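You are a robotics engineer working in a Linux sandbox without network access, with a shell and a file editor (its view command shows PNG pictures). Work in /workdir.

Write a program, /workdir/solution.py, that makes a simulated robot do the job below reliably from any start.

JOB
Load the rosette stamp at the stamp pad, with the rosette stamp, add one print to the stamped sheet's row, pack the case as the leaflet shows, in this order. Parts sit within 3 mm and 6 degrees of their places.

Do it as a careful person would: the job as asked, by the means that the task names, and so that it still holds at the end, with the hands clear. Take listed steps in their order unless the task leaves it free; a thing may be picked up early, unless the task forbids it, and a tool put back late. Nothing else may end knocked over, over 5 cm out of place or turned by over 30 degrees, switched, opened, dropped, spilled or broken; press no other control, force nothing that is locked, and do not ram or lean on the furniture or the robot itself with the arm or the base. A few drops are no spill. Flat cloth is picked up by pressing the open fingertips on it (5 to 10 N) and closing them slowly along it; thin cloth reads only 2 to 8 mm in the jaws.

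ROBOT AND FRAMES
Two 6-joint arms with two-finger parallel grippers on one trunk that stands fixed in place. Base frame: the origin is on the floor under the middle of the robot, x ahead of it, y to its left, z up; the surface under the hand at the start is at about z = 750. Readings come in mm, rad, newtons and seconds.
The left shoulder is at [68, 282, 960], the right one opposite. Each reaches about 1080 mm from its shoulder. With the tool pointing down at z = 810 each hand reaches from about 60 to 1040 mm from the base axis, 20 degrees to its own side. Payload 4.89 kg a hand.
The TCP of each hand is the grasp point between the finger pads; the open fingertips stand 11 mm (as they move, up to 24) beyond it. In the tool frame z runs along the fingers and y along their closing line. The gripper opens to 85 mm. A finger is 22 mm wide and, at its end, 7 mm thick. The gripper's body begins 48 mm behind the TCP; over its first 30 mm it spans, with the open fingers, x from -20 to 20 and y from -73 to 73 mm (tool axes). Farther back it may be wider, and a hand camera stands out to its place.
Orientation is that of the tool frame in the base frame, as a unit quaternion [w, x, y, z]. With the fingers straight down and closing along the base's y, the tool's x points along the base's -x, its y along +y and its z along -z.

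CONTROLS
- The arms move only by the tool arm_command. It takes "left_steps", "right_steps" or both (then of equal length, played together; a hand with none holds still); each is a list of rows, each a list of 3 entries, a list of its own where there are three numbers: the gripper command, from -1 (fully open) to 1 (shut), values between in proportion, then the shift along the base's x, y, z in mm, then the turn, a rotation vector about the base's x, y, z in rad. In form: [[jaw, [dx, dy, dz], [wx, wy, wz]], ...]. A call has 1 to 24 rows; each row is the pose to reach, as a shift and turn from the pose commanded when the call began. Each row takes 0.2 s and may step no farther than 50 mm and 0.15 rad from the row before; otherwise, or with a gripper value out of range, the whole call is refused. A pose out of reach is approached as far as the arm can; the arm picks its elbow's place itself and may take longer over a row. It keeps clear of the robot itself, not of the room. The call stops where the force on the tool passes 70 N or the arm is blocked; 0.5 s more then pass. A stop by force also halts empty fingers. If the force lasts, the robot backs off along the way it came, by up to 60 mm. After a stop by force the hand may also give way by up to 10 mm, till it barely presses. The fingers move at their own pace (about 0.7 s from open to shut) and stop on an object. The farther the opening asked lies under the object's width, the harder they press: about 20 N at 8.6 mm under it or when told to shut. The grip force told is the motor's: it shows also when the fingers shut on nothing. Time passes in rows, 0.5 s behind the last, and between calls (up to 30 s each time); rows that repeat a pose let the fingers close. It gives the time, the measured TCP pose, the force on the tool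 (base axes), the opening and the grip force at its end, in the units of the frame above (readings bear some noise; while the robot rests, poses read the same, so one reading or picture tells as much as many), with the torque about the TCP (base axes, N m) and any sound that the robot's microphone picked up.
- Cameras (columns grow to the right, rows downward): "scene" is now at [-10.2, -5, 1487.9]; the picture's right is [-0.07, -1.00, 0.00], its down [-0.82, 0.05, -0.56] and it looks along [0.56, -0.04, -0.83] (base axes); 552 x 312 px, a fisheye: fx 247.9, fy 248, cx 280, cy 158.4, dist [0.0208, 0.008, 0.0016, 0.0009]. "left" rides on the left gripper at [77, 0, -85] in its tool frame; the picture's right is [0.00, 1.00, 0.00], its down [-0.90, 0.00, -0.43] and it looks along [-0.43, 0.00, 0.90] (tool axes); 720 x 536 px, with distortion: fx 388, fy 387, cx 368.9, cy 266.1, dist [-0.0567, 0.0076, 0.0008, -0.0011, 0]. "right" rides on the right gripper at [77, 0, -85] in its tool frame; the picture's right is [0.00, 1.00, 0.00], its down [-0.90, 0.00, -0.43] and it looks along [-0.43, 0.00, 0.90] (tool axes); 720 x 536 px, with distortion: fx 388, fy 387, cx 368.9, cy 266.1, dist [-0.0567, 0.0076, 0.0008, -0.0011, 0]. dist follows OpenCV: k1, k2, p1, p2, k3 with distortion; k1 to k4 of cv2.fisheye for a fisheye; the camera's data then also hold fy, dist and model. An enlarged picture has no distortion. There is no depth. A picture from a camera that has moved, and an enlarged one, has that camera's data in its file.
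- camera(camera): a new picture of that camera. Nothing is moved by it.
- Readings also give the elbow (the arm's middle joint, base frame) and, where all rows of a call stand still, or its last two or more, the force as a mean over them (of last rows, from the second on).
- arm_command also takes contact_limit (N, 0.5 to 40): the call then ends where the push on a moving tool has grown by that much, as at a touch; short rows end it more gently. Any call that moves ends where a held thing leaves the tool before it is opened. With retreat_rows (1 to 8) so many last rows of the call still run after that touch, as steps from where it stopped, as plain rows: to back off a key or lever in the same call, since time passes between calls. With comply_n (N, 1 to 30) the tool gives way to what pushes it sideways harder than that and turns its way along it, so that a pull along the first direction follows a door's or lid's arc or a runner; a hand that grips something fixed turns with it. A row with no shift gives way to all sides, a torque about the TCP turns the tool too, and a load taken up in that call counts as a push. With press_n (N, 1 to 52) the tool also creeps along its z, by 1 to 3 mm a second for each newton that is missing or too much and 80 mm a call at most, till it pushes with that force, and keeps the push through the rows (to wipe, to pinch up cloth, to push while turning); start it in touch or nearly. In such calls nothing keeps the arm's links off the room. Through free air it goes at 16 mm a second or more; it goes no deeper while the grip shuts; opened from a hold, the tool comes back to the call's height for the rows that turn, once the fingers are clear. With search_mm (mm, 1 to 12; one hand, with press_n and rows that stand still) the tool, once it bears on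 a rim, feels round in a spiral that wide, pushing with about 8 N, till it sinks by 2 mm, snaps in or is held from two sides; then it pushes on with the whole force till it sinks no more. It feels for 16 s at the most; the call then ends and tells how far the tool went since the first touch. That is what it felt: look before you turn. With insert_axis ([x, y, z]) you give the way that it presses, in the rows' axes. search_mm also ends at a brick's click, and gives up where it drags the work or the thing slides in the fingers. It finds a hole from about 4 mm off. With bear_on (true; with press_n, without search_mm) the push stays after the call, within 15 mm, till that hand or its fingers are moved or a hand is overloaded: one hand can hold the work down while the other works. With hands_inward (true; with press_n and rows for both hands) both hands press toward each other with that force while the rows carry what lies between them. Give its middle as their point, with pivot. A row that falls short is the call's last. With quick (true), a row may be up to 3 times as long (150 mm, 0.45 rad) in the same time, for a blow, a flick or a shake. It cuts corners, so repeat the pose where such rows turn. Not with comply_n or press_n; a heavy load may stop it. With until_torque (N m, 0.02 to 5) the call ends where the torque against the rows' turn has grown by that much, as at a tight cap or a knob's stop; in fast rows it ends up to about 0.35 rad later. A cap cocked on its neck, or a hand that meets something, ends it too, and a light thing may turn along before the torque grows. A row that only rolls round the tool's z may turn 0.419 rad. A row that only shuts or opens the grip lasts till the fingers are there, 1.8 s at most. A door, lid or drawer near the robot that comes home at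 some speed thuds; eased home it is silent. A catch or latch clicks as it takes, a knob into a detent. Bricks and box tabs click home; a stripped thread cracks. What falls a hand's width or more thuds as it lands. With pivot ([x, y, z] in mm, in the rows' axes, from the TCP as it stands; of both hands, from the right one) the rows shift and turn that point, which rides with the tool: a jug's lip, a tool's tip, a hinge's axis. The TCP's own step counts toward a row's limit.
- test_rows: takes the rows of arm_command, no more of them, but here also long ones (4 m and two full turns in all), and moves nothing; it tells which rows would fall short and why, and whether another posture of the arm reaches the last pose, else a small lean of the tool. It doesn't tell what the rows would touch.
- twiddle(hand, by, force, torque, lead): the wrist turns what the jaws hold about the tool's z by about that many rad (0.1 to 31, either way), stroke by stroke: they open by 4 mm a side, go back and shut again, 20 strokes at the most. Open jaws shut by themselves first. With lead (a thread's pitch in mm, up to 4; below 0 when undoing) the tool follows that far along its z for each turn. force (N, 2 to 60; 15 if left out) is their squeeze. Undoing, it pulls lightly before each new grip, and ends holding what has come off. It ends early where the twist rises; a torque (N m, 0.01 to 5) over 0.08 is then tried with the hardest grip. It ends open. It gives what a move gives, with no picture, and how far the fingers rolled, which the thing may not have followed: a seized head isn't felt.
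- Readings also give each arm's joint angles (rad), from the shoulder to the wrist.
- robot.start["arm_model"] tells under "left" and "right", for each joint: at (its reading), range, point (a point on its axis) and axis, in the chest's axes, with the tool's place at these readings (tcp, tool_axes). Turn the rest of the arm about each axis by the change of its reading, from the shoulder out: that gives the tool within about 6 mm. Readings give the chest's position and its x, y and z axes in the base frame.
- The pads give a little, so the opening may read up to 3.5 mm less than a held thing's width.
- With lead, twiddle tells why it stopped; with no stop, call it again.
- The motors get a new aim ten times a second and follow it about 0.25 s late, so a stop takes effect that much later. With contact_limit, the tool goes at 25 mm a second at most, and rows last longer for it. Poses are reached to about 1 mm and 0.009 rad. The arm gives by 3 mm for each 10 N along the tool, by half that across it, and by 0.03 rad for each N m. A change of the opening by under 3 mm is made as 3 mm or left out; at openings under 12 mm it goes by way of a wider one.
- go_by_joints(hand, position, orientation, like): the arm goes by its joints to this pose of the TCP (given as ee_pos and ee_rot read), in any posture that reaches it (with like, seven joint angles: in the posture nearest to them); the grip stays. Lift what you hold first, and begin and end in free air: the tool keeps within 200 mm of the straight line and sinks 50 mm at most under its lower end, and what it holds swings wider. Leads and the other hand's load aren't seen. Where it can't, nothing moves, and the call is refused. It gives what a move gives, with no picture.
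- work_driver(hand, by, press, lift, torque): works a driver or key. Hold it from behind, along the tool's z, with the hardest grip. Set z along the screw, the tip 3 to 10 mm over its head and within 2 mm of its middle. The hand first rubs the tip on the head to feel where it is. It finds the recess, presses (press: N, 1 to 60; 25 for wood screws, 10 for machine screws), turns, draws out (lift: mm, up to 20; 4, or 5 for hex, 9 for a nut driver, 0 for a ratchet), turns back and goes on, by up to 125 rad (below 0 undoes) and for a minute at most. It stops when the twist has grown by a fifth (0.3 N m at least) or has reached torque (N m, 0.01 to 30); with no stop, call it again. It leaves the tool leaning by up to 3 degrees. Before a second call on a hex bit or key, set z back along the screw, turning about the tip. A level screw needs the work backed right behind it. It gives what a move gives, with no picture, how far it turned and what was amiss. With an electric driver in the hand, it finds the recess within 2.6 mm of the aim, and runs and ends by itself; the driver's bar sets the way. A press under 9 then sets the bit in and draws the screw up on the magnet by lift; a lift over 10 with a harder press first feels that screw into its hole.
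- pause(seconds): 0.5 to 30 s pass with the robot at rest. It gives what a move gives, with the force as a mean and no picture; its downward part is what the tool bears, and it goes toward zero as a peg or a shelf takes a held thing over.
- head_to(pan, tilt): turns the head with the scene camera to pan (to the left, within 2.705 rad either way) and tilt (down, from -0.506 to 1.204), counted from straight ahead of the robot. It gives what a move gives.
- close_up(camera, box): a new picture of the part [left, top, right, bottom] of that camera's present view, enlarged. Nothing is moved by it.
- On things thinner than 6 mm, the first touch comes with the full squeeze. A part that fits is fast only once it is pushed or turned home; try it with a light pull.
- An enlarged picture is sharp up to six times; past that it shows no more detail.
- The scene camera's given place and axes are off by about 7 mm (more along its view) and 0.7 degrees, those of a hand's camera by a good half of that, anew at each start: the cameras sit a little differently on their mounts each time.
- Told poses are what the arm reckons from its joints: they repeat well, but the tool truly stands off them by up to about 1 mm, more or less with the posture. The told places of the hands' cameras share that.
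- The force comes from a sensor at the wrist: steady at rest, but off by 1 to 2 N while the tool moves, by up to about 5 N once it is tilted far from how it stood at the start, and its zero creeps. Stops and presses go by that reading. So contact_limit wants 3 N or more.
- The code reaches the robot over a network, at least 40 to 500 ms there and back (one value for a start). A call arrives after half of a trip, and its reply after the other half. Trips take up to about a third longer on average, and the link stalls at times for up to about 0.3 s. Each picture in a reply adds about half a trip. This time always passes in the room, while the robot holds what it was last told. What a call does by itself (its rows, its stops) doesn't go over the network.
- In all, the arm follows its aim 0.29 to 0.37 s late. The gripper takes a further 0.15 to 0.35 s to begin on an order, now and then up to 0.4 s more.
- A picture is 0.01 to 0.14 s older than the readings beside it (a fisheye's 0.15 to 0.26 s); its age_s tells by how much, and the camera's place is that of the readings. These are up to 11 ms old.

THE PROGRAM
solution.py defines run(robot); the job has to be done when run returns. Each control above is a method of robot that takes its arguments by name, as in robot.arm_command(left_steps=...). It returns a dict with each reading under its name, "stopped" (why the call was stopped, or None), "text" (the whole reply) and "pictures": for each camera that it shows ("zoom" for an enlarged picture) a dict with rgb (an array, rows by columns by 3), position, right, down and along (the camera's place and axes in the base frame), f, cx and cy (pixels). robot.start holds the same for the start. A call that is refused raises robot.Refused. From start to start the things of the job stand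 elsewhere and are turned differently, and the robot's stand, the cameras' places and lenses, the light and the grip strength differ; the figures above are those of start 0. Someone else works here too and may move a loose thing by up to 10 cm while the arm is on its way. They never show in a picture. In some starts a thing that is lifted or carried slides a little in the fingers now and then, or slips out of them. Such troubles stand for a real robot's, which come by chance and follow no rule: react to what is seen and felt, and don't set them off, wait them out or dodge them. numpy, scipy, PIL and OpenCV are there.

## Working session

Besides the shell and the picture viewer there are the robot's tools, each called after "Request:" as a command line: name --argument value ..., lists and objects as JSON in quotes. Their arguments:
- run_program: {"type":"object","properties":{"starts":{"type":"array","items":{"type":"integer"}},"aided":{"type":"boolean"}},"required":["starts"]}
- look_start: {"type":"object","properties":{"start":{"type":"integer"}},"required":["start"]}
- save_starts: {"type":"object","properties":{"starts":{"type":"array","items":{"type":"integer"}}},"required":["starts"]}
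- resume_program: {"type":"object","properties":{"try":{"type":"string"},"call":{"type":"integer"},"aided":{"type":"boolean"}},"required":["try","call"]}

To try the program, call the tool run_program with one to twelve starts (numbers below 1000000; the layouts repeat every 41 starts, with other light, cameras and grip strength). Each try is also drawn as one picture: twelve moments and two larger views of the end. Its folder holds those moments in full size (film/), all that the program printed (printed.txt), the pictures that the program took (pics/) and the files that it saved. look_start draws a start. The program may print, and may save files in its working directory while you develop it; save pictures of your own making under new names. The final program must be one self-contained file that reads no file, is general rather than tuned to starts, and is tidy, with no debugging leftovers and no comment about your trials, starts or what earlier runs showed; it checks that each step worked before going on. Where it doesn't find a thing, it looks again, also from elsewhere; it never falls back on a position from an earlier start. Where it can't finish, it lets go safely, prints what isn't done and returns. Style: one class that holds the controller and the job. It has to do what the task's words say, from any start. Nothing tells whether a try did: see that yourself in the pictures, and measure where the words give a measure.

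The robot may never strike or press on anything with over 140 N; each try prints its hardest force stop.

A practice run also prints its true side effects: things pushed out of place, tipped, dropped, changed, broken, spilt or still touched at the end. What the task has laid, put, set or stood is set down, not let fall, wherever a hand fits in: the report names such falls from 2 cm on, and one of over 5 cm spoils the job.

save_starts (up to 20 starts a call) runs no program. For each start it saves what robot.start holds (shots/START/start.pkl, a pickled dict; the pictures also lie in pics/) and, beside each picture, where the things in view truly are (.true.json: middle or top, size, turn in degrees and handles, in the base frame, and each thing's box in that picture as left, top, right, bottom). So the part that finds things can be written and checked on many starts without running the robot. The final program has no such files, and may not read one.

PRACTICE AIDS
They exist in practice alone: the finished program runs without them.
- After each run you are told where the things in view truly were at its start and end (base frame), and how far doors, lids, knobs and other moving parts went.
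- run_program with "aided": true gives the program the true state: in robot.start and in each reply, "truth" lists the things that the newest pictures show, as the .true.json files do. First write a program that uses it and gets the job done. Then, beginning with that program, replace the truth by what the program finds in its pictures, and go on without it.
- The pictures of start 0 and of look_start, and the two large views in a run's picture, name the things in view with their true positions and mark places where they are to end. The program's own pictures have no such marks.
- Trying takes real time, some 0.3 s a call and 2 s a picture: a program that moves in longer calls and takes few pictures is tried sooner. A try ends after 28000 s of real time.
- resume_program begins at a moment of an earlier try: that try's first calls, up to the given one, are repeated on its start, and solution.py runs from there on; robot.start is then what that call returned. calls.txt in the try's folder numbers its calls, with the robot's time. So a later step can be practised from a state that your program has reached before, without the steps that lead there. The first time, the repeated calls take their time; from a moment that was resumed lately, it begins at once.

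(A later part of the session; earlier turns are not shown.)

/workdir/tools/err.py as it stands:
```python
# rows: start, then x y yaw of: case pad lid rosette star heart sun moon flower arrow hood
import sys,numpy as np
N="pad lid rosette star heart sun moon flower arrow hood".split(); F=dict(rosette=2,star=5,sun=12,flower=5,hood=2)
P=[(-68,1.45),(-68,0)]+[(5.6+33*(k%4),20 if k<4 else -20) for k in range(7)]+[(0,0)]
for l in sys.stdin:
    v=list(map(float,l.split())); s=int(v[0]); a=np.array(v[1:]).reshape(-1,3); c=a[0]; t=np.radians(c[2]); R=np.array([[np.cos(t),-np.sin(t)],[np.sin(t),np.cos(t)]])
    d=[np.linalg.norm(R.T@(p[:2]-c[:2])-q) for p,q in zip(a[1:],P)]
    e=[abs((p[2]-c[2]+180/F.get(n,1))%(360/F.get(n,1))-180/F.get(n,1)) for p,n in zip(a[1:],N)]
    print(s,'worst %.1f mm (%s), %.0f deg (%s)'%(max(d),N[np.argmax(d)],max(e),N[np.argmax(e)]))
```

Request:
run_program --starts '[1055,1056,1059,1060,1061,1062,1063,1064,1065,1066,1067,1068]'

```text
start 1055: the program ran to its end; ended at 823 s after 333 calls; force stops 0; side effects: none; picture: runs/048_start1055/film.png
truly, at the start (base frame, mm): rosette stamp middle [874.0, 88.0, 763.0], turned -118.0 degrees; stamp pad middle [812.0, 180.0, 757.0], turned -85.0 degrees; stamped sheet middle [772.0, -91.0, 750.0], its own corners [[624.0, 15.0, 750.0], [623.0, -195.0, 750.0], [920.0, -196.0, 750.0], [921.0, 14.0, 750.0]], 100% lying open; stamp case middle [558.0, -347.0, 756.0], turned -64.0 degrees; stamp pad lid middle [811.0, 180.0, 758.0], turned -85.0 degrees; star stamp middle [791.0, 91.0, 763.0], turned -80.0 degrees; heart stamp middle [880.0, -235.0, 767.0], turned -61.0 degrees; sun stamp middle [878.0, -282.0, 767.0], turned -97.0 degrees; moon stamp middle [881.0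, -323.0, 767.0], turned -67.0 degrees; flower stamp middle [838.0, -237.0, 767.0], turned -61.0 degrees; arrow stamp middle [835.0, -324.0, 767.0], turned -78.0 degrees; clear hood middle [730.0, -338.0, 778.0], turned -95.0 degrees; drop stamp middle [838.0, -367.0, 767.0], turned -112.0 degrees; leaf stamp middle [833.0, -285.0, 767.0], turned -64.0 degrees; invoice middle [705.0, -575.0, 750.0], its own corners [[596.0, -507.0, 750.0], [604.0, -655.0, 750.0], [814.0, -644.0, 750.0], [806.0, -496.0, 750.0]], 100% lying open; tick stamp middle [882.0, -369.0, 767.0], turned -91.0 degrees
truly, at the end (base frame, mm): rosette stamp middle [579.0, -343.0, 769.0], turned -64.0 degrees; stamp pad middle [530.0, -285.0, 763.0], turned -65.0 degrees; stamped sheet middle [772.0, -91.0, 750.0], its own corners [[624.0, 15.0, 750.0], [623.0, -195.0, 750.0], [920.0, -196.0, 750.0], [921.0, 14.0, 750.0]], 100% lying open; stamp case middle [558.0, -347.0, 756.0], turned -65.0 degrees; stamp pad lid middle [529.0, -286.0, 764.0], turned -65.0 degrees; star stamp middle [592.0, -374.0, 769.0], turned -137.0 degrees; heart stamp middle [606.0, -404.0, 769.0], turned -65.0 degrees; sun stamp middle [621.0, -434.0, 769.0], turned -125.0 degrees; moon stamp middle [543.0, -360.0, 769.0], turned -64.0 degrees; flower stamp middle [556.0, -391.0, 769.0], turned -64.0 degrees; arrow stamp middle [571.0, -421.0, 769.0], turned -64.0 degrees; clear hood middle [558.0, -347.0, 784.0], turned -64.0 degrees; rocker blotter middle [630.0, -765.0, 778.0], turned -84.0 degrees
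truly, parts that move: red ink pad lid turns from 0 (shut) to 125 (open) degrees: -0 at the start, -0 to -0 on the way, -0 at the end
Trying again: the flower is not where it was seen.
The print is made and the case is packed.

start 1056: the program ran to its end; ended at 676 s after 328 calls; force stops 0; side effects: none; picture: runs/048_start1056/film.png
truly, at the start (base frame, mm): rosette stamp middle [676.0, 139.0, 763.0], turned -101.0 degrees; stamp pad middle [762.0, 176.0, 757.0], turned -82.0 degrees; stamped sheet middle [672.0, -91.0, 750.0], its own corners [[524.0, 15.0, 750.0], [523.0, -195.0, 750.0], [820.0, -196.0, 750.0], [821.0, 14.0, 750.0]], 100% lying open; stamp case middle [445.0, -333.0, 756.0], turned 49.0 degrees; stamp pad lid middle [761.0, 176.0, 758.0], turned -82.0 degrees; star stamp middle [618.0, 114.0, 763.0], turned -71.0 degrees; heart stamp middle [768.0, -294.0, 767.0], turned -57.0 degrees; sun stamp middle [768.0, -341.0, 767.0], turned -93.0 degrees; moon stamp middle [775.0, -382.0, 767.0], turned -63.0 degrees; flower stamp middle [725.0, -299.0, 767.0], turned -57.0 degrees; arrow stamp middle [729.0, -386.0, 767.0], turned -73.0 degrees; clear hood middle [627.0, -348.0, 778.0], turned -90.0 degrees; drop stamp middle [735.0, -429.0, 767.0], turned -108.0 degrees; leaf stamp middle [724.0, -348.0, 767.0], turned -60.0 degrees; tick stamp middle [778.0, -428.0, 767.0], turned -87.0 degrees; picture stamp tray middle [751.0, -363.0, 756.0], turned -86.0 degrees
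truly, at the end (base frame, mm): rosette stamp middle [433.0, -317.0, 769.0], turned -130.0 degrees; stamp pad middle [400.0, -385.0, 763.0], turned 50.0 degrees; stamped sheet middle [672.0, -91.0, 750.0], its own corners [[524.0, 15.0, 750.0], [523.0, -195.0, 750.0], [820.0, -196.0, 750.0], [821.0, 14.0, 750.0]], 100% lying open; stamp case middle [445.0, -333.0, 756.0], turned 49.0 degrees; stamp pad lid middle [401.0, -385.0, 764.0], turned 49.0 degrees; star stamp middle [454.0, -291.0, 769.0], turned -167.0 degrees; heart stamp middle [477.0, -265.0, 769.0], turned 49.0 degrees; sun stamp middle [498.0, -241.0, 769.0], turned -41.0 degrees; moon stamp middle [464.0, -342.0, 769.0], turned 49.0 degrees; flower stamp middle [486.0, -316.0, 769.0], turned -23.0 degrees; arrow stamp middle [507.0, -292.0, 769.0], turned 49.0 degrees; clear hood middle [445.0, -334.0, 784.0], turned -130.0 degrees; rocker blotter middle [530.0, -765.0, 778.0], turned -84.0 degrees; phrase stamp middle [630.0, -735.0, 794.0], turned -95.0 degrees; invoice middle [605.0, -575.0, 750.0], its own corners [[496.0, -507.0, 750.0], [504.0, -654.0, 750.0], [714.0, -644.0, 750.0], [706.0, -496.0, 750.0]], 100% lying open; phrase stamp wheel middle [630.0, -739.0, 762.0], turned to 0.0 degrees (shut 0.0, open 270.0)
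truly, parts that move: red ink pad lid turns from 0 (shut) to 125 (open) degrees: -0 at the start, -0 to -0 on the way, -0 at the end; phrase stamp wheel turns from 0 (shut) to 270 (open) degrees: 0 at the start, 0 to 0 on the way, 0 at the end
Trying again: the pad is not where it was seen.
The print is made and the case is packed.

start 1059: the program ran to its end; ended at 634 s after 310 calls; force stops 0; side effects: none; picture: runs/048_start1059/film.png
truly, at the start (base frame, mm): rosette stamp middle [784.0, 228.0, 763.0], turned -110.0 degrees; stamp pad middle [712.0, 365.0, 757.0], turned -43.0 degrees; stamped sheet middle [672.0, 60.0, 750.0], its own corners [[524.0, 165.0, 750.0], [523.0, -45.0, 750.0], [820.0, -46.0, 750.0], [821.0, 164.0, 750.0]], 100% lying open; stamp case middle [476.0, -205.0, 756.0], turned -98.0 degrees; stamp pad lid middle [711.0, 364.0, 758.0], turned -43.0 degrees; star stamp middle [589.0, 279.0, 763.0], turned 29.0 degrees; heart stamp middle [766.0, -128.0, 767.0], turned -62.0 degrees; sun stamp middle [763.0, -174.0, 767.0], turned -98.0 degrees; moon stamp middle [765.0, -216.0, 767.0], turned -69.0 degrees; flower stamp middle [724.0, -129.0, 767.0], turned -62.0 degrees; arrow stamp middle [719.0, -216.0, 767.0], turned -79.0 degrees; clear hood middle [619.0, -184.0, 778.0], turned -88.0 degrees; leaf stamp middle [718.0, -177.0, 767.0], turned -65.0 degrees; drop stamp middle [721.0, -259.0, 767.0], turned -113.0 degrees; picture stamp tray middle [743.0, -195.0, 756.0], turned -91.0 degrees; tick stamp middle [765.0, -262.0, 767.0], turned -92.0 degrees
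truly, at the end (base frame, mm): rosette stamp middle [494.0, -214.0, 769.0], turned -98.0 degrees; stamp pad middle [486.0, -139.0, 763.0], turned -98.0 degrees; stamped sheet middle [672.0, 60.0, 750.0], its own corners [[524.0, 165.0, 750.0], [523.0, -45.0, 750.0], [820.0, -46.0, 750.0], [821.0, 164.0, 750.0]], 100% lying open; stamp case middle [476.0, -205.0, 756.0], turned -98.0 degrees; stamp pad lid middle [485.0, -138.0, 764.0], turned -98.0 degrees; star stamp middle [489.0, -247.0, 769.0], turned -27.0 degrees; heart stamp middle [485.0, -279.0, 769.0], turned -97.0 degrees; sun stamp middle [480.0, -311.0, 769.0], turned -68.0 degrees; moon stamp middle [456.0, -208.0, 769.0], turned -99.0 degrees; flower stamp middle [450.0, -240.0, 769.0], turned -26.0 degrees; arrow stamp middle [446.0, -274.0, 769.0], turned -99.0 degrees; clear hood middle [476.0, -205.0, 784.0], turned -98.0 degrees; rocker blotter middle [530.0, -615.0, 778.0], turned -84.0 degrees; seal press lever middle [570.0, -862.0, 832.0], turned to -0.0 degrees (shut 0.0, open 31.0); phrase stamp middle [630.0, -585.0, 794.0], turned -95.0 degrees; seal press die middle [570.0, -807.0, 770.0], slid to -0.0 (shut 0.0, open 4.0)
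truly, parts that move: red ink pad lid turns from 0 (shut) to 125 (open) degrees: -0 at the start, -0 to -0 on the way, -0 at the end; seal press lever turns from 0 (shut) to 31 (open) degrees: -0 at the start, -0 to -0 on the way, -0 at the end; seal press die slides from 0 (shut) to 4 (open) mm: -0 at the start, -0 to -0 on the way, -0 at the end; phrase stamp wheel turns from 0 (shut) to 270 (open) degrees: 0 at the start, 0 to 0 on the way, 0 at the end
The print is made and the case is packed.

start 1060: the program ran to its end; ended at 652 s after 326 calls; force stops 0; side effects: none; picture: runs/048_start1060/film.png
truly, at the start (base frame, mm): rosette stamp middle [756.0, 204.0, 763.0], turned -113.0 degrees; stamp pad middle [801.0, 298.0, 757.0], turned -48.0 degrees; stamped sheet middle [722.0, 60.0, 750.0], its own corners [[574.0, 165.0, 750.0], [573.0, -45.0, 750.0], [870.0, -46.0, 750.0], [871.0, 164.0, 750.0]], 100% lying open; stamp case middle [520.0, -211.0, 756.0], turned -69.0 degrees; stamp pad lid middle [800.0, 297.0, 758.0], turned -48.0 degrees; star stamp middle [616.0, 228.0, 763.0], turned -170.0 degrees; heart stamp middle [814.0, -95.0, 767.0], turned -55.0 degrees; sun stamp middle [817.0, -142.0, 767.0], turned -91.0 degrees; moon stamp middle [825.0, -182.0, 767.0], turned -61.0 degrees; flower stamp middle [772.0, -102.0, 767.0], turned -54.0 degrees; arrow stamp middle [779.0, -188.0, 767.0], turned -71.0 degrees; clear hood middle [673.0, -188.0, 778.0], turned -89.0 degrees; leaf stamp middle [773.0, -150.0, 767.0], turned -58.0 degrees; drop stamp middle [787.0, -231.0, 767.0], turned -105.0 degrees; invoice middle [655.0, -425.0, 750.0], its own corners [[546.0, -357.0, 750.0], [554.0, -504.0, 750.0], [764.0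, -493.0, 750.0], [756.0, -346.0, 750.0]], 100% lying open; picture stamp tray middle [800.0, -164.0, 756.0], turned -83.0 degrees
truly, at the end (base frame, mm): rosette stamp middle [541.0, -208.0, 769.0], turned -69.0 degrees; stamp pad middle [497.0, -147.0, 763.0], turned -69.0 degrees; stamped sheet middle [722.0, 60.0, 750.0], its own corners [[574.0, 165.0, 750.0], [573.0, -45.0, 750.0], [870.0, -46.0, 750.0], [871.0, 164.0, 750.0]], 100% lying open; stamp case middle [520.0, -211.0, 756.0], turned -69.0 degrees; stamp pad lid middle [496.0, -147.0, 764.0], turned -69.0 degrees; star stamp middle [553.0, -240.0, 769.0], turned 148.0 degrees; heart stamp middle [565.0, -270.0, 769.0], turned -68.0 degrees; sun stamp middle [577.0, -301.0, 769.0], turned -129.0 degrees; moon stamp middle [504.0, -223.0, 769.0], turned -69.0 degrees; flower stamp middle [516.0, -255.0, 769.0], turned -140.0 degrees; arrow stamp middle [527.0, -284.0, 769.0], turned -69.0 degrees; clear hood middle [520.0, -211.0, 784.0], turned -68.0 degrees; rocker blotter middle [580.0, -615.0, 778.0], turned -84.0 degrees; seal press lever middle [620.0, -862.0, 832.0], turned to -0.0 degrees (shut 0.0, open 31.0); seal press die middle [620.0, -807.0, 770.0], slid to -0.0 (shut 0.0, open 4.0); phrase stamp middle [680.0, -585.0, 794.0], turned -95.0 degrees
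truly, parts that move: red ink pad lid turns from 0 (shut) to 125 (open) degrees: -0 at the start, -0 to -0 on the way, -0 at the end; seal press lever turns from 0 (shut) to 31 (open) degrees: -0 at the start, -0 to -0 on the way, -0 at the end; seal press die slides from 0 (shut) to 4 (open) mm: -0 at the start, -0 to -0 on the way, -0 at the end
The print is made and the case is packed.

start 1061: the program ran to its end; ended at 745 s after 327 calls; force stops 0; side effects: none; picture: runs/048_start1061/film.png
truly, at the start (base frame, mm): rosette stamp middle [841.0, 268.0, 763.0], turned -112.0 degrees; stamp pad middle [818.0, 407.0, 757.0], turned -75.0 degrees; stamped sheet middle [772.0, 109.0, 750.0], its own corners [[624.0, 215.0, 750.0], [623.0, 5.0, 750.0], [920.0, 4.0, 750.0], [921.0, 214.0, 750.0]], 100% lying open; stamp case middle [596.0, -133.0, 756.0], turned -95.0 degrees; stamp pad lid middle [817.0, 407.0, 758.0], turned -75.0 degrees; star stamp middle [783.0, 239.0, 763.0], turned 172.0 degrees; heart stamp middle [858.0, -68.0, 767.0], turned -54.0 degrees; sun stamp middle [860.0, -114.0, 767.0], turned -90.0 degrees; moon stamp middle [869.0, -155.0, 767.0], turned -61.0 degrees; flower stamp middle [816.0, -75.0, 767.0], turned -54.0 degrees; arrow stamp middle [823.0, -161.0, 767.0], turned -71.0 degrees; clear hood middle [720.0, -147.0, 778.0], turned -89.0 degrees; invoice middle [705.0, -375.0, 750.0], its own corners [[596.0, -307.0, 750.0], [604.0, -455.0, 750.0], [814.0, -444.0, 750.0], [806.0, -296.0, 750.0]], 100% lying open; leaf stamp middle [817.0, -123.0, 767.0], turned -57.0 degrees; drop stamp middle [831.0, -204.0, 767.0], turned -105.0 degrees; picture stamp tray middle [844.0, -137.0, 756.0], turned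 -83.0 degrees
truly, at the end (base frame, mm): rosette stamp middle [615.0, -140.0, 769.0], turned -94.0 degrees; stamp pad middle [603.0, -66.0, 763.0], turned -95.0 degrees; stamped sheet middle [772.0, 109.0, 750.0], its own corners [[624.0, 215.0, 750.0], [623.0, 5.0, 750.0], [920.0, 4.0, 750.0], [921.0, 214.0, 750.0]], 100% lying open; stamp case middle [596.0, -133.0, 756.0], turned -95.0 degrees; stamp pad lid middle [603.0, -66.0, 764.0], turned -95.0 degrees; star stamp middle [612.0, -174.0, 769.0], turned 123.0 degrees; heart stamp middle [610.0, -206.0, 769.0], turned -94.0 degrees; sun stamp middle [608.0, -239.0, 769.0], turned -35.0 degrees; flower stamp middle [573.0, -170.0, 769.0], turned -23.0 degrees; arrow stamp middle [571.0, -202.0, 769.0], turned -95.0 degrees; clear hood middle [596.0, -134.0, 784.0], turned -95.0 degrees; rocker blotter middle [630.0, -565.0, 778.0], turned -84.0 degrees; seal press lever middle [670.0, -813.0, 832.0], turned to -0.0 degrees (shut 0.0, open 31.0)
truly, parts that move: red ink pad lid turns from 0 (shut) to 125 (open) degrees: -0 at the start, -0 to -0 on the way, -0 at the end; seal press lever turns from 0 (shut) to 31 (open) degrees: -0 at the start, -0 to -0 on the way, -0 at the end
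Trying again: the pad is not where it was seen.
The print is made and the case is packed.

start 1062: the program ran to its end; ended at 757 s after 359 calls; force stops 0; side effects: none; picture: runs/048_start1062/film.png
truly, at the start (base frame, mm): rosette stamp middle [754.0, 264.0, 763.0], turned 87.0 degrees; stamp pad middle [758.0, 379.0, 757.0], turned -72.0 degrees; stamped sheet middle [672.0, 109.0, 750.0], its own corners [[524.0, 215.0, 750.0], [523.0, 5.0, 750.0], [820.0, 4.0, 750.0], [821.0, 214.0, 750.0]], 100% lying open; stamp case middle [447.0, -151.0, 756.0], turned 128.0 degrees; stamp pad lid middle [757.0, 378.0, 758.0], turned -72.0 degrees; star stamp middle [630.0, 311.0, 763.0], turned 26.0 degrees; heart stamp middle [771.0, -85.0, 767.0], turned -57.0 degrees; sun stamp middle [772.0, -131.0, 767.0], turned -93.0 degrees; moon stamp middle [778.0, -172.0, 767.0], turned -64.0 degrees; flower stamp middle [729.0, -90.0, 767.0], turned -57.0 degrees; arrow stamp middle [732.0, -176.0, 767.0], turned -74.0 degrees; clear hood middle [627.0, -148.0, 778.0], turned -90.0 degrees; drop stamp middle [738.0, -219.0, 767.0], turned -108.0 degrees; leaf stamp middle [727.0, -138.0, 767.0], turned -60.0 degrees; tick stamp middle [782.0, -218.0, 767.0], turned -87.0 degrees; picture stamp tray middle [754.0, -153.0, 756.0], turned -86.0 degrees
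truly, at the end (base frame, mm): rosette stamp middle [428.0, -159.0, 769.0], turned 129.0 degrees; stamp pad middle [487.0, -205.0, 763.0], turned 129.0 degrees; stamped sheet middle [672.0, 109.0, 750.0], its own corners [[524.0, 215.0, 750.0], [523.0, 5.0, 750.0], [820.0, 4.0, 750.0], [821.0, 214.0, 750.0]], 100% lying open; stamp case middle [447.0, -151.0, 756.0], turned 128.0 degrees; stamp pad lid middle [489.0, -204.0, 764.0], turned 128.0 degrees; star stamp middle [407.0, -133.0, 769.0], turned -16.0 degrees; heart stamp middle [388.0, -107.0, 769.0], turned 128.0 degrees; sun stamp middle [367.0, -81.0, 769.0], turned -143.0 degrees; flower stamp middle [440.0, -109.0, 769.0], turned -88.0 degrees; arrow stamp middle [419.0, -83.0, 769.0], turned 128.0 degrees; clear hood middle [447.0, -151.0, 784.0], turned -52.0 degrees; seal press lever middle [570.0, -813.0, 832.0], turned to -0.0 degrees (shut 0.0, open 31.0); rocker blotter middle [530.0, -565.0, 778.0], turned -84.0 degrees; seal press die middle [570.0, -757.0, 770.0], slid to -0.0 (shut 0.0, open 4.0); seal press middle [570.0, -805.0, 778.0], turned 180.0 degrees; phrase stamp middle [630.0, -535.0, 794.0], turned -95.0 degrees
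truly, parts that move: red ink pad lid turns from 0 (shut) to 125 (open) degrees: -0 at the start, -0 to -0 on the way, -0 at the end; pre-inked stamp top slides from 0 (shut) to 8 (open) mm: -0 at the start, -0 to -0 on the way, -0 at the end; blue ink pad lid turns from 0 (shut) to 125 (open) degrees: -0 at the start, -0 to -0 on the way, -0 at the end; phrase stamp wheel turns from 0 (shut) to 270 (open) degrees: 0 at the start, 0 to 0 on the way, 0 at the end; seal press lever turns from 0 (shut) to 31 (open) degrees: -0 at the start, -0 to -0 on the way, -0 at the end; seal press die slides from 0 (shut) to 4 (open) mm: -0 at the start, -0 to -0 on the way, -0 at the end
Trying again: the lid does not sit right.
The print is made and the case is packed.

start 1063: the program ran to its end; ended at 1233 s after 520 calls; force stops 0; side effects: none; picture: runs/048_start1063/film.png
truly, at the start (base frame, mm): rosette stamp middle [813.0, 262.0, 763.0], turned -122.0 degrees; stamp pad middle [917.0, 355.0, 757.0], turned -93.0 degrees; stamped sheet middle [772.0, 109.0, 750.0], its own corners [[624.0, 215.0, 750.0], [623.0, 5.0, 750.0], [920.0, 4.0, 750.0], [921.0, 214.0, 750.0]], 100% lying open; stamp case middle [603.0, -154.0, 756.0], turned -82.0 degrees; stamp pad lid middle [916.0, 355.0, 758.0], turned -93.0 degrees; star stamp middle [866.0, 243.0, 763.0], turned -175.0 degrees; heart stamp middle [877.0, -58.0, 767.0], turned -61.0 degrees; sun stamp middle [874.0, -104.0, 767.0], turned -97.0 degrees; moon stamp middle [877.0, -146.0, 767.0], turned -68.0 degrees; flower stamp middle [834.0, -60.0, 767.0], turned -61.0 degrees; arrow stamp middle [831.0, -147.0, 767.0], turned -78.0 degrees; clear hood middle [733.0, -163.0, 778.0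], turned -88.0 degrees; leaf stamp middle [829.0, -108.0, 767.0], turned -64.0 degrees; drop stamp middle [834.0, -190.0, 767.0], turned -112.0 degrees; picture stamp tray middle [855.0, -125.0, 756.0], turned -90.0 degrees; tick stamp middle [877.0, -192.0, 767.0], turned -91.0 degrees
truly, at the end (base frame, mm): rosette stamp middle [623.0, -157.0, 769.0], turned 97.0 degrees; stamp pad middle [595.0, -86.0, 763.0], turned -82.0 degrees; stamped sheet middle [772.0, 109.0, 750.0], its own corners [[624.0, 215.0, 750.0], [623.0, 5.0, 750.0], [920.0, 4.0, 750.0], [921.0, 214.0, 750.0]], 100% lying open; stamp case middle [603.0, -154.0, 756.0], turned -82.0 degrees; stamp pad lid middle [595.0, -87.0, 764.0], turned -82.0 degrees; star stamp middle [628.0, -189.0, 769.0], turned 135.0 degrees; heart stamp middle [633.0, -222.0, 769.0], turned -80.0 degrees; sun stamp middle [639.0, -255.0, 769.0], turned -173.0 degrees; moon stamp middle [584.0, -163.0, 769.0], turned -80.0 degrees; flower stamp middle [588.0, -195.0, 769.0], turned -154.0 degrees; arrow stamp middle [594.0, -228.0, 769.0], turned -82.0 degrees; clear hood middle [603.0, -154.0, 784.0], turned -82.0 degrees; rocker blotter middle [630.0, -565.0, 778.0], turned -84.0 degrees; seal press lever middle [670.0, -813.0, 832.0], turned to -0.0 degrees (shut 0.0, open 31.0)
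truly, parts that move: red ink pad lid turns from 0 (shut) to 125 (open) degrees: -0 at the start, -0 to -0 on the way, -0 at the end; seal press lever turns from 0 (shut) to 31 (open) degrees: -0 at the start, -0 to -0 on the way, -0 at the end
Trying again: the hood cannot be made out in the fingers.
Trying again: the hood cannot be made out in the fingers.
Trying again: the hood cannot be made out in the fingers.
Trying again: the hood cannot be made out in the fingers.
Trying again: the hood cannot be made out in the fingers.
Trying again: the hood cannot be made out in the fingers.
Trying again: the hood cannot be made out in the fingers.
Trying again: the hood cannot be made out in the fingers.
The print is made and the case is packed.

start 1064: the program ran to its end; ended at 668 s after 335 calls; force stops 0; side effects: none; picture: runs/048_start1064/film.png
truly, at the start (base frame, mm): rosette stamp middle [876.0, 221.0, 763.0], turned -106.0 degrees; stamp pad middle [879.0, 315.0, 757.0], turned -30.0 degrees; stamped sheet middle [822.0, 10.0, 750.0], its own corners [[674.0, 115.0, 750.0], [673.0, -95.0, 750.0], [970.0, -96.0, 750.0], [971.0, 114.0, 750.0]], 100% lying open; stamp case middle [616.0, -260.0, 756.0], turned -94.0 degrees; stamp pad lid middle [878.0, 314.0, 758.0], turned -30.0 degrees; star stamp middle [787.0, 240.0, 763.0], turned -77.0 degrees; heart stamp middle [930.0, -152.0, 767.0], turned -62.0 degrees; sun stamp middle [927.0, -198.0, 767.0], turned -98.0 degrees; moon stamp middle [929.0, -240.0, 767.0], turned -69.0 degrees; flower stamp middle [888.0, -153.0, 767.0], turned -62.0 degrees; arrow stamp middle [883.0, -239.0, 767.0], turned -79.0 degrees; clear hood middle [792.0, -252.0, 778.0], turned -91.0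 degrees
truly, at the end (base frame, mm): rosette stamp middle [635.0, -268.0, 769.0], turned -95.0 degrees; stamp pad middle [620.0, -193.0, 763.0], turned -94.0 degrees; stamped sheet middle [822.0, 10.0, 750.0], its own corners [[674.0, 115.0, 750.0], [673.0, -95.0, 750.0], [970.0, -96.0, 750.0], [971.0, 114.0, 750.0]], 100% lying open; stamp case middle [616.0, -260.0, 756.0], turned -94.0 degrees; stamp pad lid middle [621.0, -193.0, 766.0], turned -94.0 degrees; star stamp middle [633.0, -301.0, 769.0], turned -165.0 degrees; heart stamp middle [631.0, -332.0, 769.0], turned -94.0 degrees; sun stamp middle [628.0, -367.0, 769.0], turned -155.0 degrees; moon stamp middle [595.0, -265.0, 769.0], turned -94.0 degrees; flower stamp middle [592.0, -298.0, 769.0], turned -167.0 degrees; arrow stamp middle [590.0, -330.0, 769.0], turned -94.0 degrees; clear hood middle [617.0, -260.0, 784.0], turned -94.0 degrees; rocker blotter middle [680.0, -665.0, 778.0], turned -84.0 degrees
truly, parts that move: red ink pad lid turns from 0 (shut) to 125 (open) degrees: -0 at the start, -0 to -0 on the way, -0 at the end; phrase stamp wheel turns from 0 (shut) to 270 (open) degrees: 0 at the start, 0 to 0 on the way, 0 at the end; blue ink pad lid turns from 0 (shut) to 125 (open) degrees: -0 at the start, -0 to -0 on the way, -0 at the end
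The print is made and the case is packed.

start 1065: the program ran to its end; ended at 791 s after 338 calls; force stops 0; side effects: none; picture: runs/048_start1065/film.png
truly, at the start (base frame, mm): rosette stamp middle [900.0, 259.0, 763.0], turned -154.0 degrees; stamp pad middle [885.0, 377.0, 757.0], turned -75.0 degrees; stamped sheet middle [772.0, 109.0, 750.0], its own corners [[624.0, 215.0, 750.0], [623.0, 5.0, 750.0], [920.0, 4.0, 750.0], [921.0, 214.0, 750.0]], 100% lying open; stamp case middle [546.0, -118.0, 756.0], turned 78.0 degrees; stamp pad lid middle [884.0, 376.0, 758.0], turned -75.0 degrees; star stamp middle [784.0, 288.0, 763.0], turned -167.0 degrees; heart stamp middle [879.0, -62.0, 767.0], turned -69.0 degrees; sun stamp middle [870.0, -108.0, 767.0], turned -105.0 degrees; moon stamp middle [868.0, -150.0, 767.0], turned -75.0 degrees; flower stamp middle [836.0, -59.0, 767.0], turned -68.0 degrees; arrow stamp middle [822.0, -144.0, 767.0], turned -85.0 degrees; clear hood middle [695.0, -148.0, 778.0], turned -90.0 degrees; invoice middle [705.0, -375.0, 750.0], its own corners [[596.0, -307.0, 750.0], [604.0, -455.0, 750.0], [814.0, -444.0, 750.0], [806.0, -296.0, 750.0]], 100% lying open; drop stamp middle [819.0, -188.0, 767.0], turned -119.0 degrees; leaf stamp middle [825.0, -106.0, 767.0], turned -72.0 degrees; picture stamp tray middle [849.0, -126.0, 756.0], turned -97.0 degrees
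truly, at the end (base frame, mm): rosette stamp middle [528.0, -107.0, 769.0], turned 77.0 degrees; stamp pad middle [531.0, -184.0, 763.0], turned 78.0 degrees; stamped sheet middle [772.0, 109.0, 750.0], its own corners [[624.0, 215.0, 750.0], [623.0, 5.0, 750.0], [920.0, 4.0, 750.0], [921.0, 214.0, 750.0]], 100% lying open; stamp case middle [547.0, -117.0, 756.0], turned 78.0 degrees; stamp pad lid middle [532.0, -183.0, 764.0], turned 77.0 degrees; star stamp middle [535.0, -75.0, 769.0], turned 80.0 degrees; heart stamp middle [543.0, -43.0, 769.0], turned 78.0 degrees; sun stamp middle [550.0, -11.0, 769.0], turned -73.0 degrees; flower stamp middle [574.0, -84.0, 769.0], turned -67.0 degrees; arrow stamp middle [581.0, -52.0, 769.0], turned 78.0 degrees; clear hood middle [547.0, -117.0, 784.0], turned -102.0 degrees; rocker blotter middle [630.0, -565.0, 778.0], turned -84.0 degrees; seal press lever middle [670.0, -813.0, 832.0], turned to -0.0 degrees (shut 0.0, open 31.0)
truly, parts that move: seal press lever turns from 0 (shut) to 31 (open) degrees: -0 at the start, -0 to -0 on the way, -0 at the end; red ink pad lid turns from 0 (shut) to 125 (open) degrees: -0 at the start, -0 to -0 on the way, -0 at the end; phrase stamp wheel turns from 0 (shut) to 270 (open) degrees: 0 at the start, 0 to 0 on the way, 0 at the end; pre-inked stamp top slides from 0 (shut) to 8 (open) mm: -0 at the start, -0 to -0 on the way, -0 at the end; blue ink pad lid turns from 0 (shut) to 125 (open) degrees: -0 at the start, -0 to -0 on the way, -0 at the end
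Trying again: the pad slipped out of the fingers.
The print is made and the case is packed.

start 1066: the program ran to its end; ended at 685 s after 320 calls; force stops 0; side effects: none; picture: runs/048_start1066/film.png
truly, at the start (base frame, mm): rosette stamp middle [869.0, 141.0, 763.0], turned -109.0 degrees; stamp pad middle [818.0, 233.0, 757.0], turned -59.0 degrees; stamped sheet middle [772.0, 9.0, 750.0], its own corners [[624.0, 115.0, 750.0], [623.0, -95.0, 750.0], [920.0, -96.0, 750.0], [921.0, 114.0, 750.0]], 100% lying open; stamp case middle [561.0, -235.0, 756.0], turned -85.0 degrees; stamp pad lid middle [817.0, 233.0, 758.0], turned -59.0 degrees; star stamp middle [627.0, 168.0, 763.0], turned -60.0 degrees; heart stamp middle [880.0, -197.0, 767.0], turned -70.0 degrees; sun stamp middle [870.0, -243.0, 767.0], turned -106.0 degrees; moon stamp middle [867.0, -284.0, 767.0], turned -77.0 degrees; flower stamp middle [838.0, -193.0, 767.0], turned -70.0 degrees; arrow stamp middle [822.0, -278.0, 767.0], turned -87.0 degrees; clear hood middle [706.0, -248.0, 778.0], turned -82.0 degrees; invoice middle [705.0, -475.0, 750.0], its own corners [[596.0, -407.0, 750.0], [604.0, -555.0, 750.0], [814.0, -544.0, 750.0], [806.0, -396.0, 750.0]], 100% lying open; drop stamp middle [817.0, -321.0, 767.0], turned -121.0 degrees; leaf stamp middle [826.0, -239.0, 767.0], turned -73.0 degrees; picture stamp tray middle [848.0, -260.0, 756.0], turned -99.0 degrees
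truly, at the end (base frame, mm): rosette stamp middle [581.0, -239.0, 769.0], turned -85.0 degrees; stamp pad middle [556.0, -168.0, 763.0], turned -85.0 degrees; stamped sheet middle [772.0, 9.0, 750.0], its own corners [[624.0, 115.0, 750.0], [623.0, -95.0, 750.0], [920.0, -96.0, 750.0], [921.0, 114.0, 750.0]], 100% lying open; stamp case middle [561.0, -235.0, 756.0], turned -85.0 degrees; stamp pad lid middle [555.0, -167.0, 764.0], turned -85.0 degrees; star stamp middle [583.0, -272.0, 769.0], turned -84.0 degrees; heart stamp middle [587.0, -305.0, 769.0], turned -84.0 degrees; sun stamp middle [590.0, -338.0, 769.0], turned -175.0 degrees; moon stamp middle [542.0, -243.0, 769.0], turned -84.0 degrees; flower stamp middle [544.0, -276.0, 769.0], turned -158.0 degrees; arrow stamp middle [547.0, -309.0, 769.0], turned -86.0 degrees; clear hood middle [561.0, -235.0, 784.0], turned -85.0 degrees; rocker blotter middle [630.0, -665.0, 778.0], turned -84.0 degrees
truly, parts that move: red ink pad lid turns from 0 (shut) to 125 (open) degrees: -0 at the start, -0 to -0 on the way, -0 at the end
The print is made and the case is packed.

start 1067: the program ran to its end; ended at 845 s after 358 calls; force stops 0; side effects: none; picture: runs/048_start1067/film.png
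truly, at the start (base frame, mm): rosette stamp middle [835.0, 108.0, 763.0], turned -130.0 degrees; stamp pad middle [925.0, 215.0, 757.0], turned -89.0 degrees; stamped sheet middle [772.0, -41.0, 750.0], its own corners [[624.0, 65.0, 750.0], [623.0, -145.0, 750.0], [920.0, -146.0, 750.0], [921.0, 64.0, 750.0]], 100% lying open; stamp case middle [552.0, -278.0, 756.0], turned -93.0 degrees; stamp pad lid middle [923.0, 215.0, 758.0], turned -89.0 degrees; star stamp middle [752.0, 164.0, 763.0], turned 61.0 degrees; heart stamp middle [876.0, -233.0, 767.0], turned -64.0 degrees; sun stamp middle [871.0, -279.0, 767.0], turned -100.0 degrees; moon stamp middle [873.0, -321.0, 767.0], turned -70.0 degrees; flower stamp middle [834.0, -233.0, 767.0], turned -63.0 degrees; arrow stamp middle [827.0, -319.0, 767.0], turned -80.0 degrees; clear hood middle [736.0, -277.0, 778.0], turned -89.0 degrees; drop stamp middle [828.0, -363.0, 767.0], turned -114.0 degrees; invoice middle [705.0, -525.0, 750.0], its own corners [[596.0, -457.0, 750.0], [604.0, -605.0, 750.0], [814.0, -594.0, 750.0], [806.0, -446.0, 750.0]], 100% lying open; leaf stamp middle [827.0, -281.0, 767.0], turned -67.0 degrees; tick stamp middle [871.0, -367.0, 767.0], turned -94.0 degrees
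truly, at the end (base frame, mm): rosette stamp middle [572.0, -285.0, 769.0], turned -93.0 degrees; stamp pad middle [558.0, -210.0, 763.0], turned -93.0 degrees; stamped sheet middle [773.0, -40.0, 750.0], its own corners [[625.0, 66.0, 750.0], [623.0, -144.0, 750.0], [920.0, -147.0, 750.0], [922.0, 63.0, 750.0]], 100% lying open; stamp case middle [552.0, -278.0, 756.0], turned -93.0 degrees; stamp pad lid middle [557.0, -209.0, 764.0], turned -93.0 degrees; star stamp middle [570.0, -318.0, 769.0], turned -21.0 degrees; heart stamp middle [568.0, -351.0, 769.0], turned -93.0 degrees; sun stamp middle [566.0, -383.0, 769.0], turned -154.0 degrees; moon stamp middle [532.0, -282.0, 769.0], turned -94.0 degrees; flower stamp middle [529.0, -315.0, 769.0], turned -167.0 degrees; arrow stamp middle [528.0, -348.0, 769.0], turned -94.0 degrees; clear hood middle [553.0, -278.0, 784.0], turned -94.0 degrees; rocker blotter middle [630.0, -715.0, 778.0], turned -84.0 degrees
truly, parts that move: red ink pad lid turns from 0 (shut) to 125 (open) degrees: -0 at the start, -0 to -0 on the way, -0 at the end
Trying again: the rosette slipped out of the fingers.
Trying again: the pad slipped out of the fingers.
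The print is made and the case is packed.

start 1068: the program ran to its end; ended at 735 s after 363 calls; force stops 0; side effects: none; picture: runs/048_start1068/film.png
truly, at the start (base frame, mm): rosette stamp middle [846.0, 258.0, 763.0], turned -105.0 degrees; stamp pad middle [718.0, 374.0, 757.0], turned -26.0 degrees; stamped sheet middle [722.0, 109.0, 750.0], its own corners [[574.0, 215.0, 750.0], [573.0, 5.0, 750.0], [870.0, 4.0, 750.0], [871.0, 214.0, 750.0]], 100% lying open; stamp case middle [516.0, -160.0, 756.0], turned -86.0 degrees; stamp pad lid middle [718.0, 372.0, 758.0], turned -26.0 degrees; star stamp middle [690.0, 266.0, 763.0], turned 90.0 degrees; heart stamp middle [827.0, -58.0, 767.0], turned -61.0 degrees; sun stamp middle [824.0, -104.0, 767.0], turned -97.0 degrees; moon stamp middle [827.0, -146.0, 767.0], turned -68.0 degrees; flower stamp middle [784.0, -60.0, 767.0], turned -61.0 degrees; arrow stamp middle [781.0, -146.0, 767.0], turned -78.0 degrees; clear hood middle [663.0, -157.0, 778.0], turned -86.0 degrees; leaf stamp middle [779.0, -108.0, 767.0], turned -64.0 degrees; drop stamp middle [784.0, -190.0, 767.0], turned -112.0 degrees; picture stamp tray middle [805.0, -125.0, 756.0], turned -90.0 degrees; tick stamp middle [827.0, -192.0, 767.0], turned -91.0 degrees
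truly, at the end (base frame, mm): rosette stamp middle [536.0, -164.0, 769.0], turned 94.0 degrees; stamp pad middle [512.0, -93.0, 763.0], turned -86.0 degrees; stamped sheet middle [722.0, 109.0, 750.0], its own corners [[574.0, 215.0, 750.0], [573.0, 5.0, 750.0], [870.0, 4.0, 750.0], [871.0, 214.0, 750.0]], 100% lying open; stamp case middle [516.0, -160.0, 756.0], turned -86.0 degrees; stamp pad lid middle [511.0, -92.0, 764.0], turned -86.0 degrees; star stamp middle [539.0, -197.0, 769.0], turned 58.0 degrees; heart stamp middle [541.0, -230.0, 769.0], turned -86.0 degrees; sun stamp middle [544.0, -262.0, 769.0], turned -176.0 degrees; flower stamp middle [500.0, -200.0, 769.0], turned -159.0 degrees; arrow stamp middle [502.0, -232.0, 769.0], turned -87.0 degrees; clear hood middle [517.0, -160.0, 784.0], turned -86.0 degrees; rocker blotter middle [580.0, -565.0, 778.0], turned -84.0 degrees; seal press lever middle [620.0, -813.0, 832.0], turned to -0.0 degrees (shut 0.0, open 31.0); seal press die middle [620.0, -757.0, 770.0], slid to -0.0 (shut 0.0, open 4.0); seal press middle [620.0, -805.0, 778.0], turned 180.0 degrees; phrase stamp middle [680.0, -535.0, 794.0], turned -95.0 degrees
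truly, parts that move: red ink pad lid turns from 0 (shut) to 125 (open) degrees: -0 at the start, -0 to -0 on the way, -0 at the end; phrase stamp wheel turns from 0 (shut) to 270 (open) degrees: 0 at the start, 0 to 0 on the way, 0 at the end; pre-inked stamp top slides from 0 (shut) to 8 (open) mm: -0 at the start, -0 to -0 on the way, -0 at the end; blue ink pad lid turns from 0 (shut) to 125 (open) degrees: -0 at the start, -0 to -0 on the way, -0 at the end; seal press lever turns from 0 (shut) to 31 (open) degrees: -0 at the start, -0 to -0 on the way, -0 at the end; seal press die slides from 0 (shut) to 4 (open) mm: -0 at the start, -0 to -0 on the way, -0 at the end
Trying again: the lid does not sit right.
The print is made and the case is packed.
```

```bash
cd /workdir; ls runs | tail -20; wc -l solution.py; python3 tools/fprints.py '048*'; python3 tools/seat.py '048*'; python3 tools/err.py 2>&1 | tail -20
```

```text
046_start1038
046_start1043
046_start1048
046_start1055
046_start1056
046_start1057
047_start1055
047_start1056
048_start1055
048_start1056
048_start1059
048_start1060
048_start1061
048_start1062
048_start1063
048_start1064
048_start1065
048_start1066
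048_start1067
048_start1068
1505 solution.py
048_start1055 ['043', '165']
048_start1056 ['040', '168']
048_start1059 ['040', '155']
048_start1060 ['040', '157']
048_start1061 ['041', '167']
048_start1062 ['040', '156']
048_start1063 ['043', '159']
048_start1064 ['040', '157']
048_start1065 ['041']
048_start1066 ['040', '159']
048_start1067 ['043', '185']
048_start1068 ['040', '155']
1055 q 0.94 | lid  -0.1   0.9 = 0.9 mm 1 deg q 0.82 | pad   0.4   0.5 = 0.6 mm 0 deg q 1.00
1056 q 0.74 | lid  -0.3  -0.2 = 0.4 mm 0 deg q 0.97 | pad  -0.6  -0.9 = 1.1 mm 0 deg q 0.83
1059 q 1.00 | lid  -0.2   0.1 = 0.2 mm 0 deg q 0.97 | pad   0.1  -0.4 = 0.5 mm 0 deg q 0.99
1060 q 0.81 | lid  -0.5   1.2 = 1.3 mm 0 deg q 0.98 | pad   0.4   0.7 = 0.8 mm 0 deg q 1.00
1061 q 0.85 | lid  -0.3   1.0 = 1.1 mm 0 deg q 0.98 | pad   0.5   0.6 = 0.8 mm 0 deg q 1.00
1062 q 0.84 | lid   0.1  -1.0 = 1.0 mm 0 deg q 0.99 | pad   0.3  -0.8 = 0.9 mm 1 deg q 1.00
1063 q 0.85 | lid   0.1   1.1 = 1.1 mm 0 deg q 0.98 | pad  -0.3   0.6 = 0.7 mm 0 deg q 0.99
1064 q 0.92 | lid   0.1   0.9 = 0.9 mm 0 deg q 0.59 | pad   0.2  -0.7 = 0.8 mm 0 deg q 0.98
1065 q 0.75 | lid  -3.8  -2.5 = 4.5 mm 0 deg q 0.55 | pad  -4.2  -0.7 = 4.3 mm 0 deg q 0.89
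1066 q 0.95 | lid  -0.6   0.8 = 0.9 mm 0 deg q 0.98 | pad   0.0   0.2 = 0.2 mm 0 deg q 0.98
1067 q 0.84 | lid  -0.9   1.3 = 1.5 mm 0 deg q 0.84 | pad  -0.3   0.9 = 0.9 mm 0 deg q 1.00
1068 q 0.90 | lid  -0.5  -0.0 = 0.5 mm 0 deg q 0.88 | pad   0.2  -0.6 = 0.6 mm 0 deg q 1.00
```

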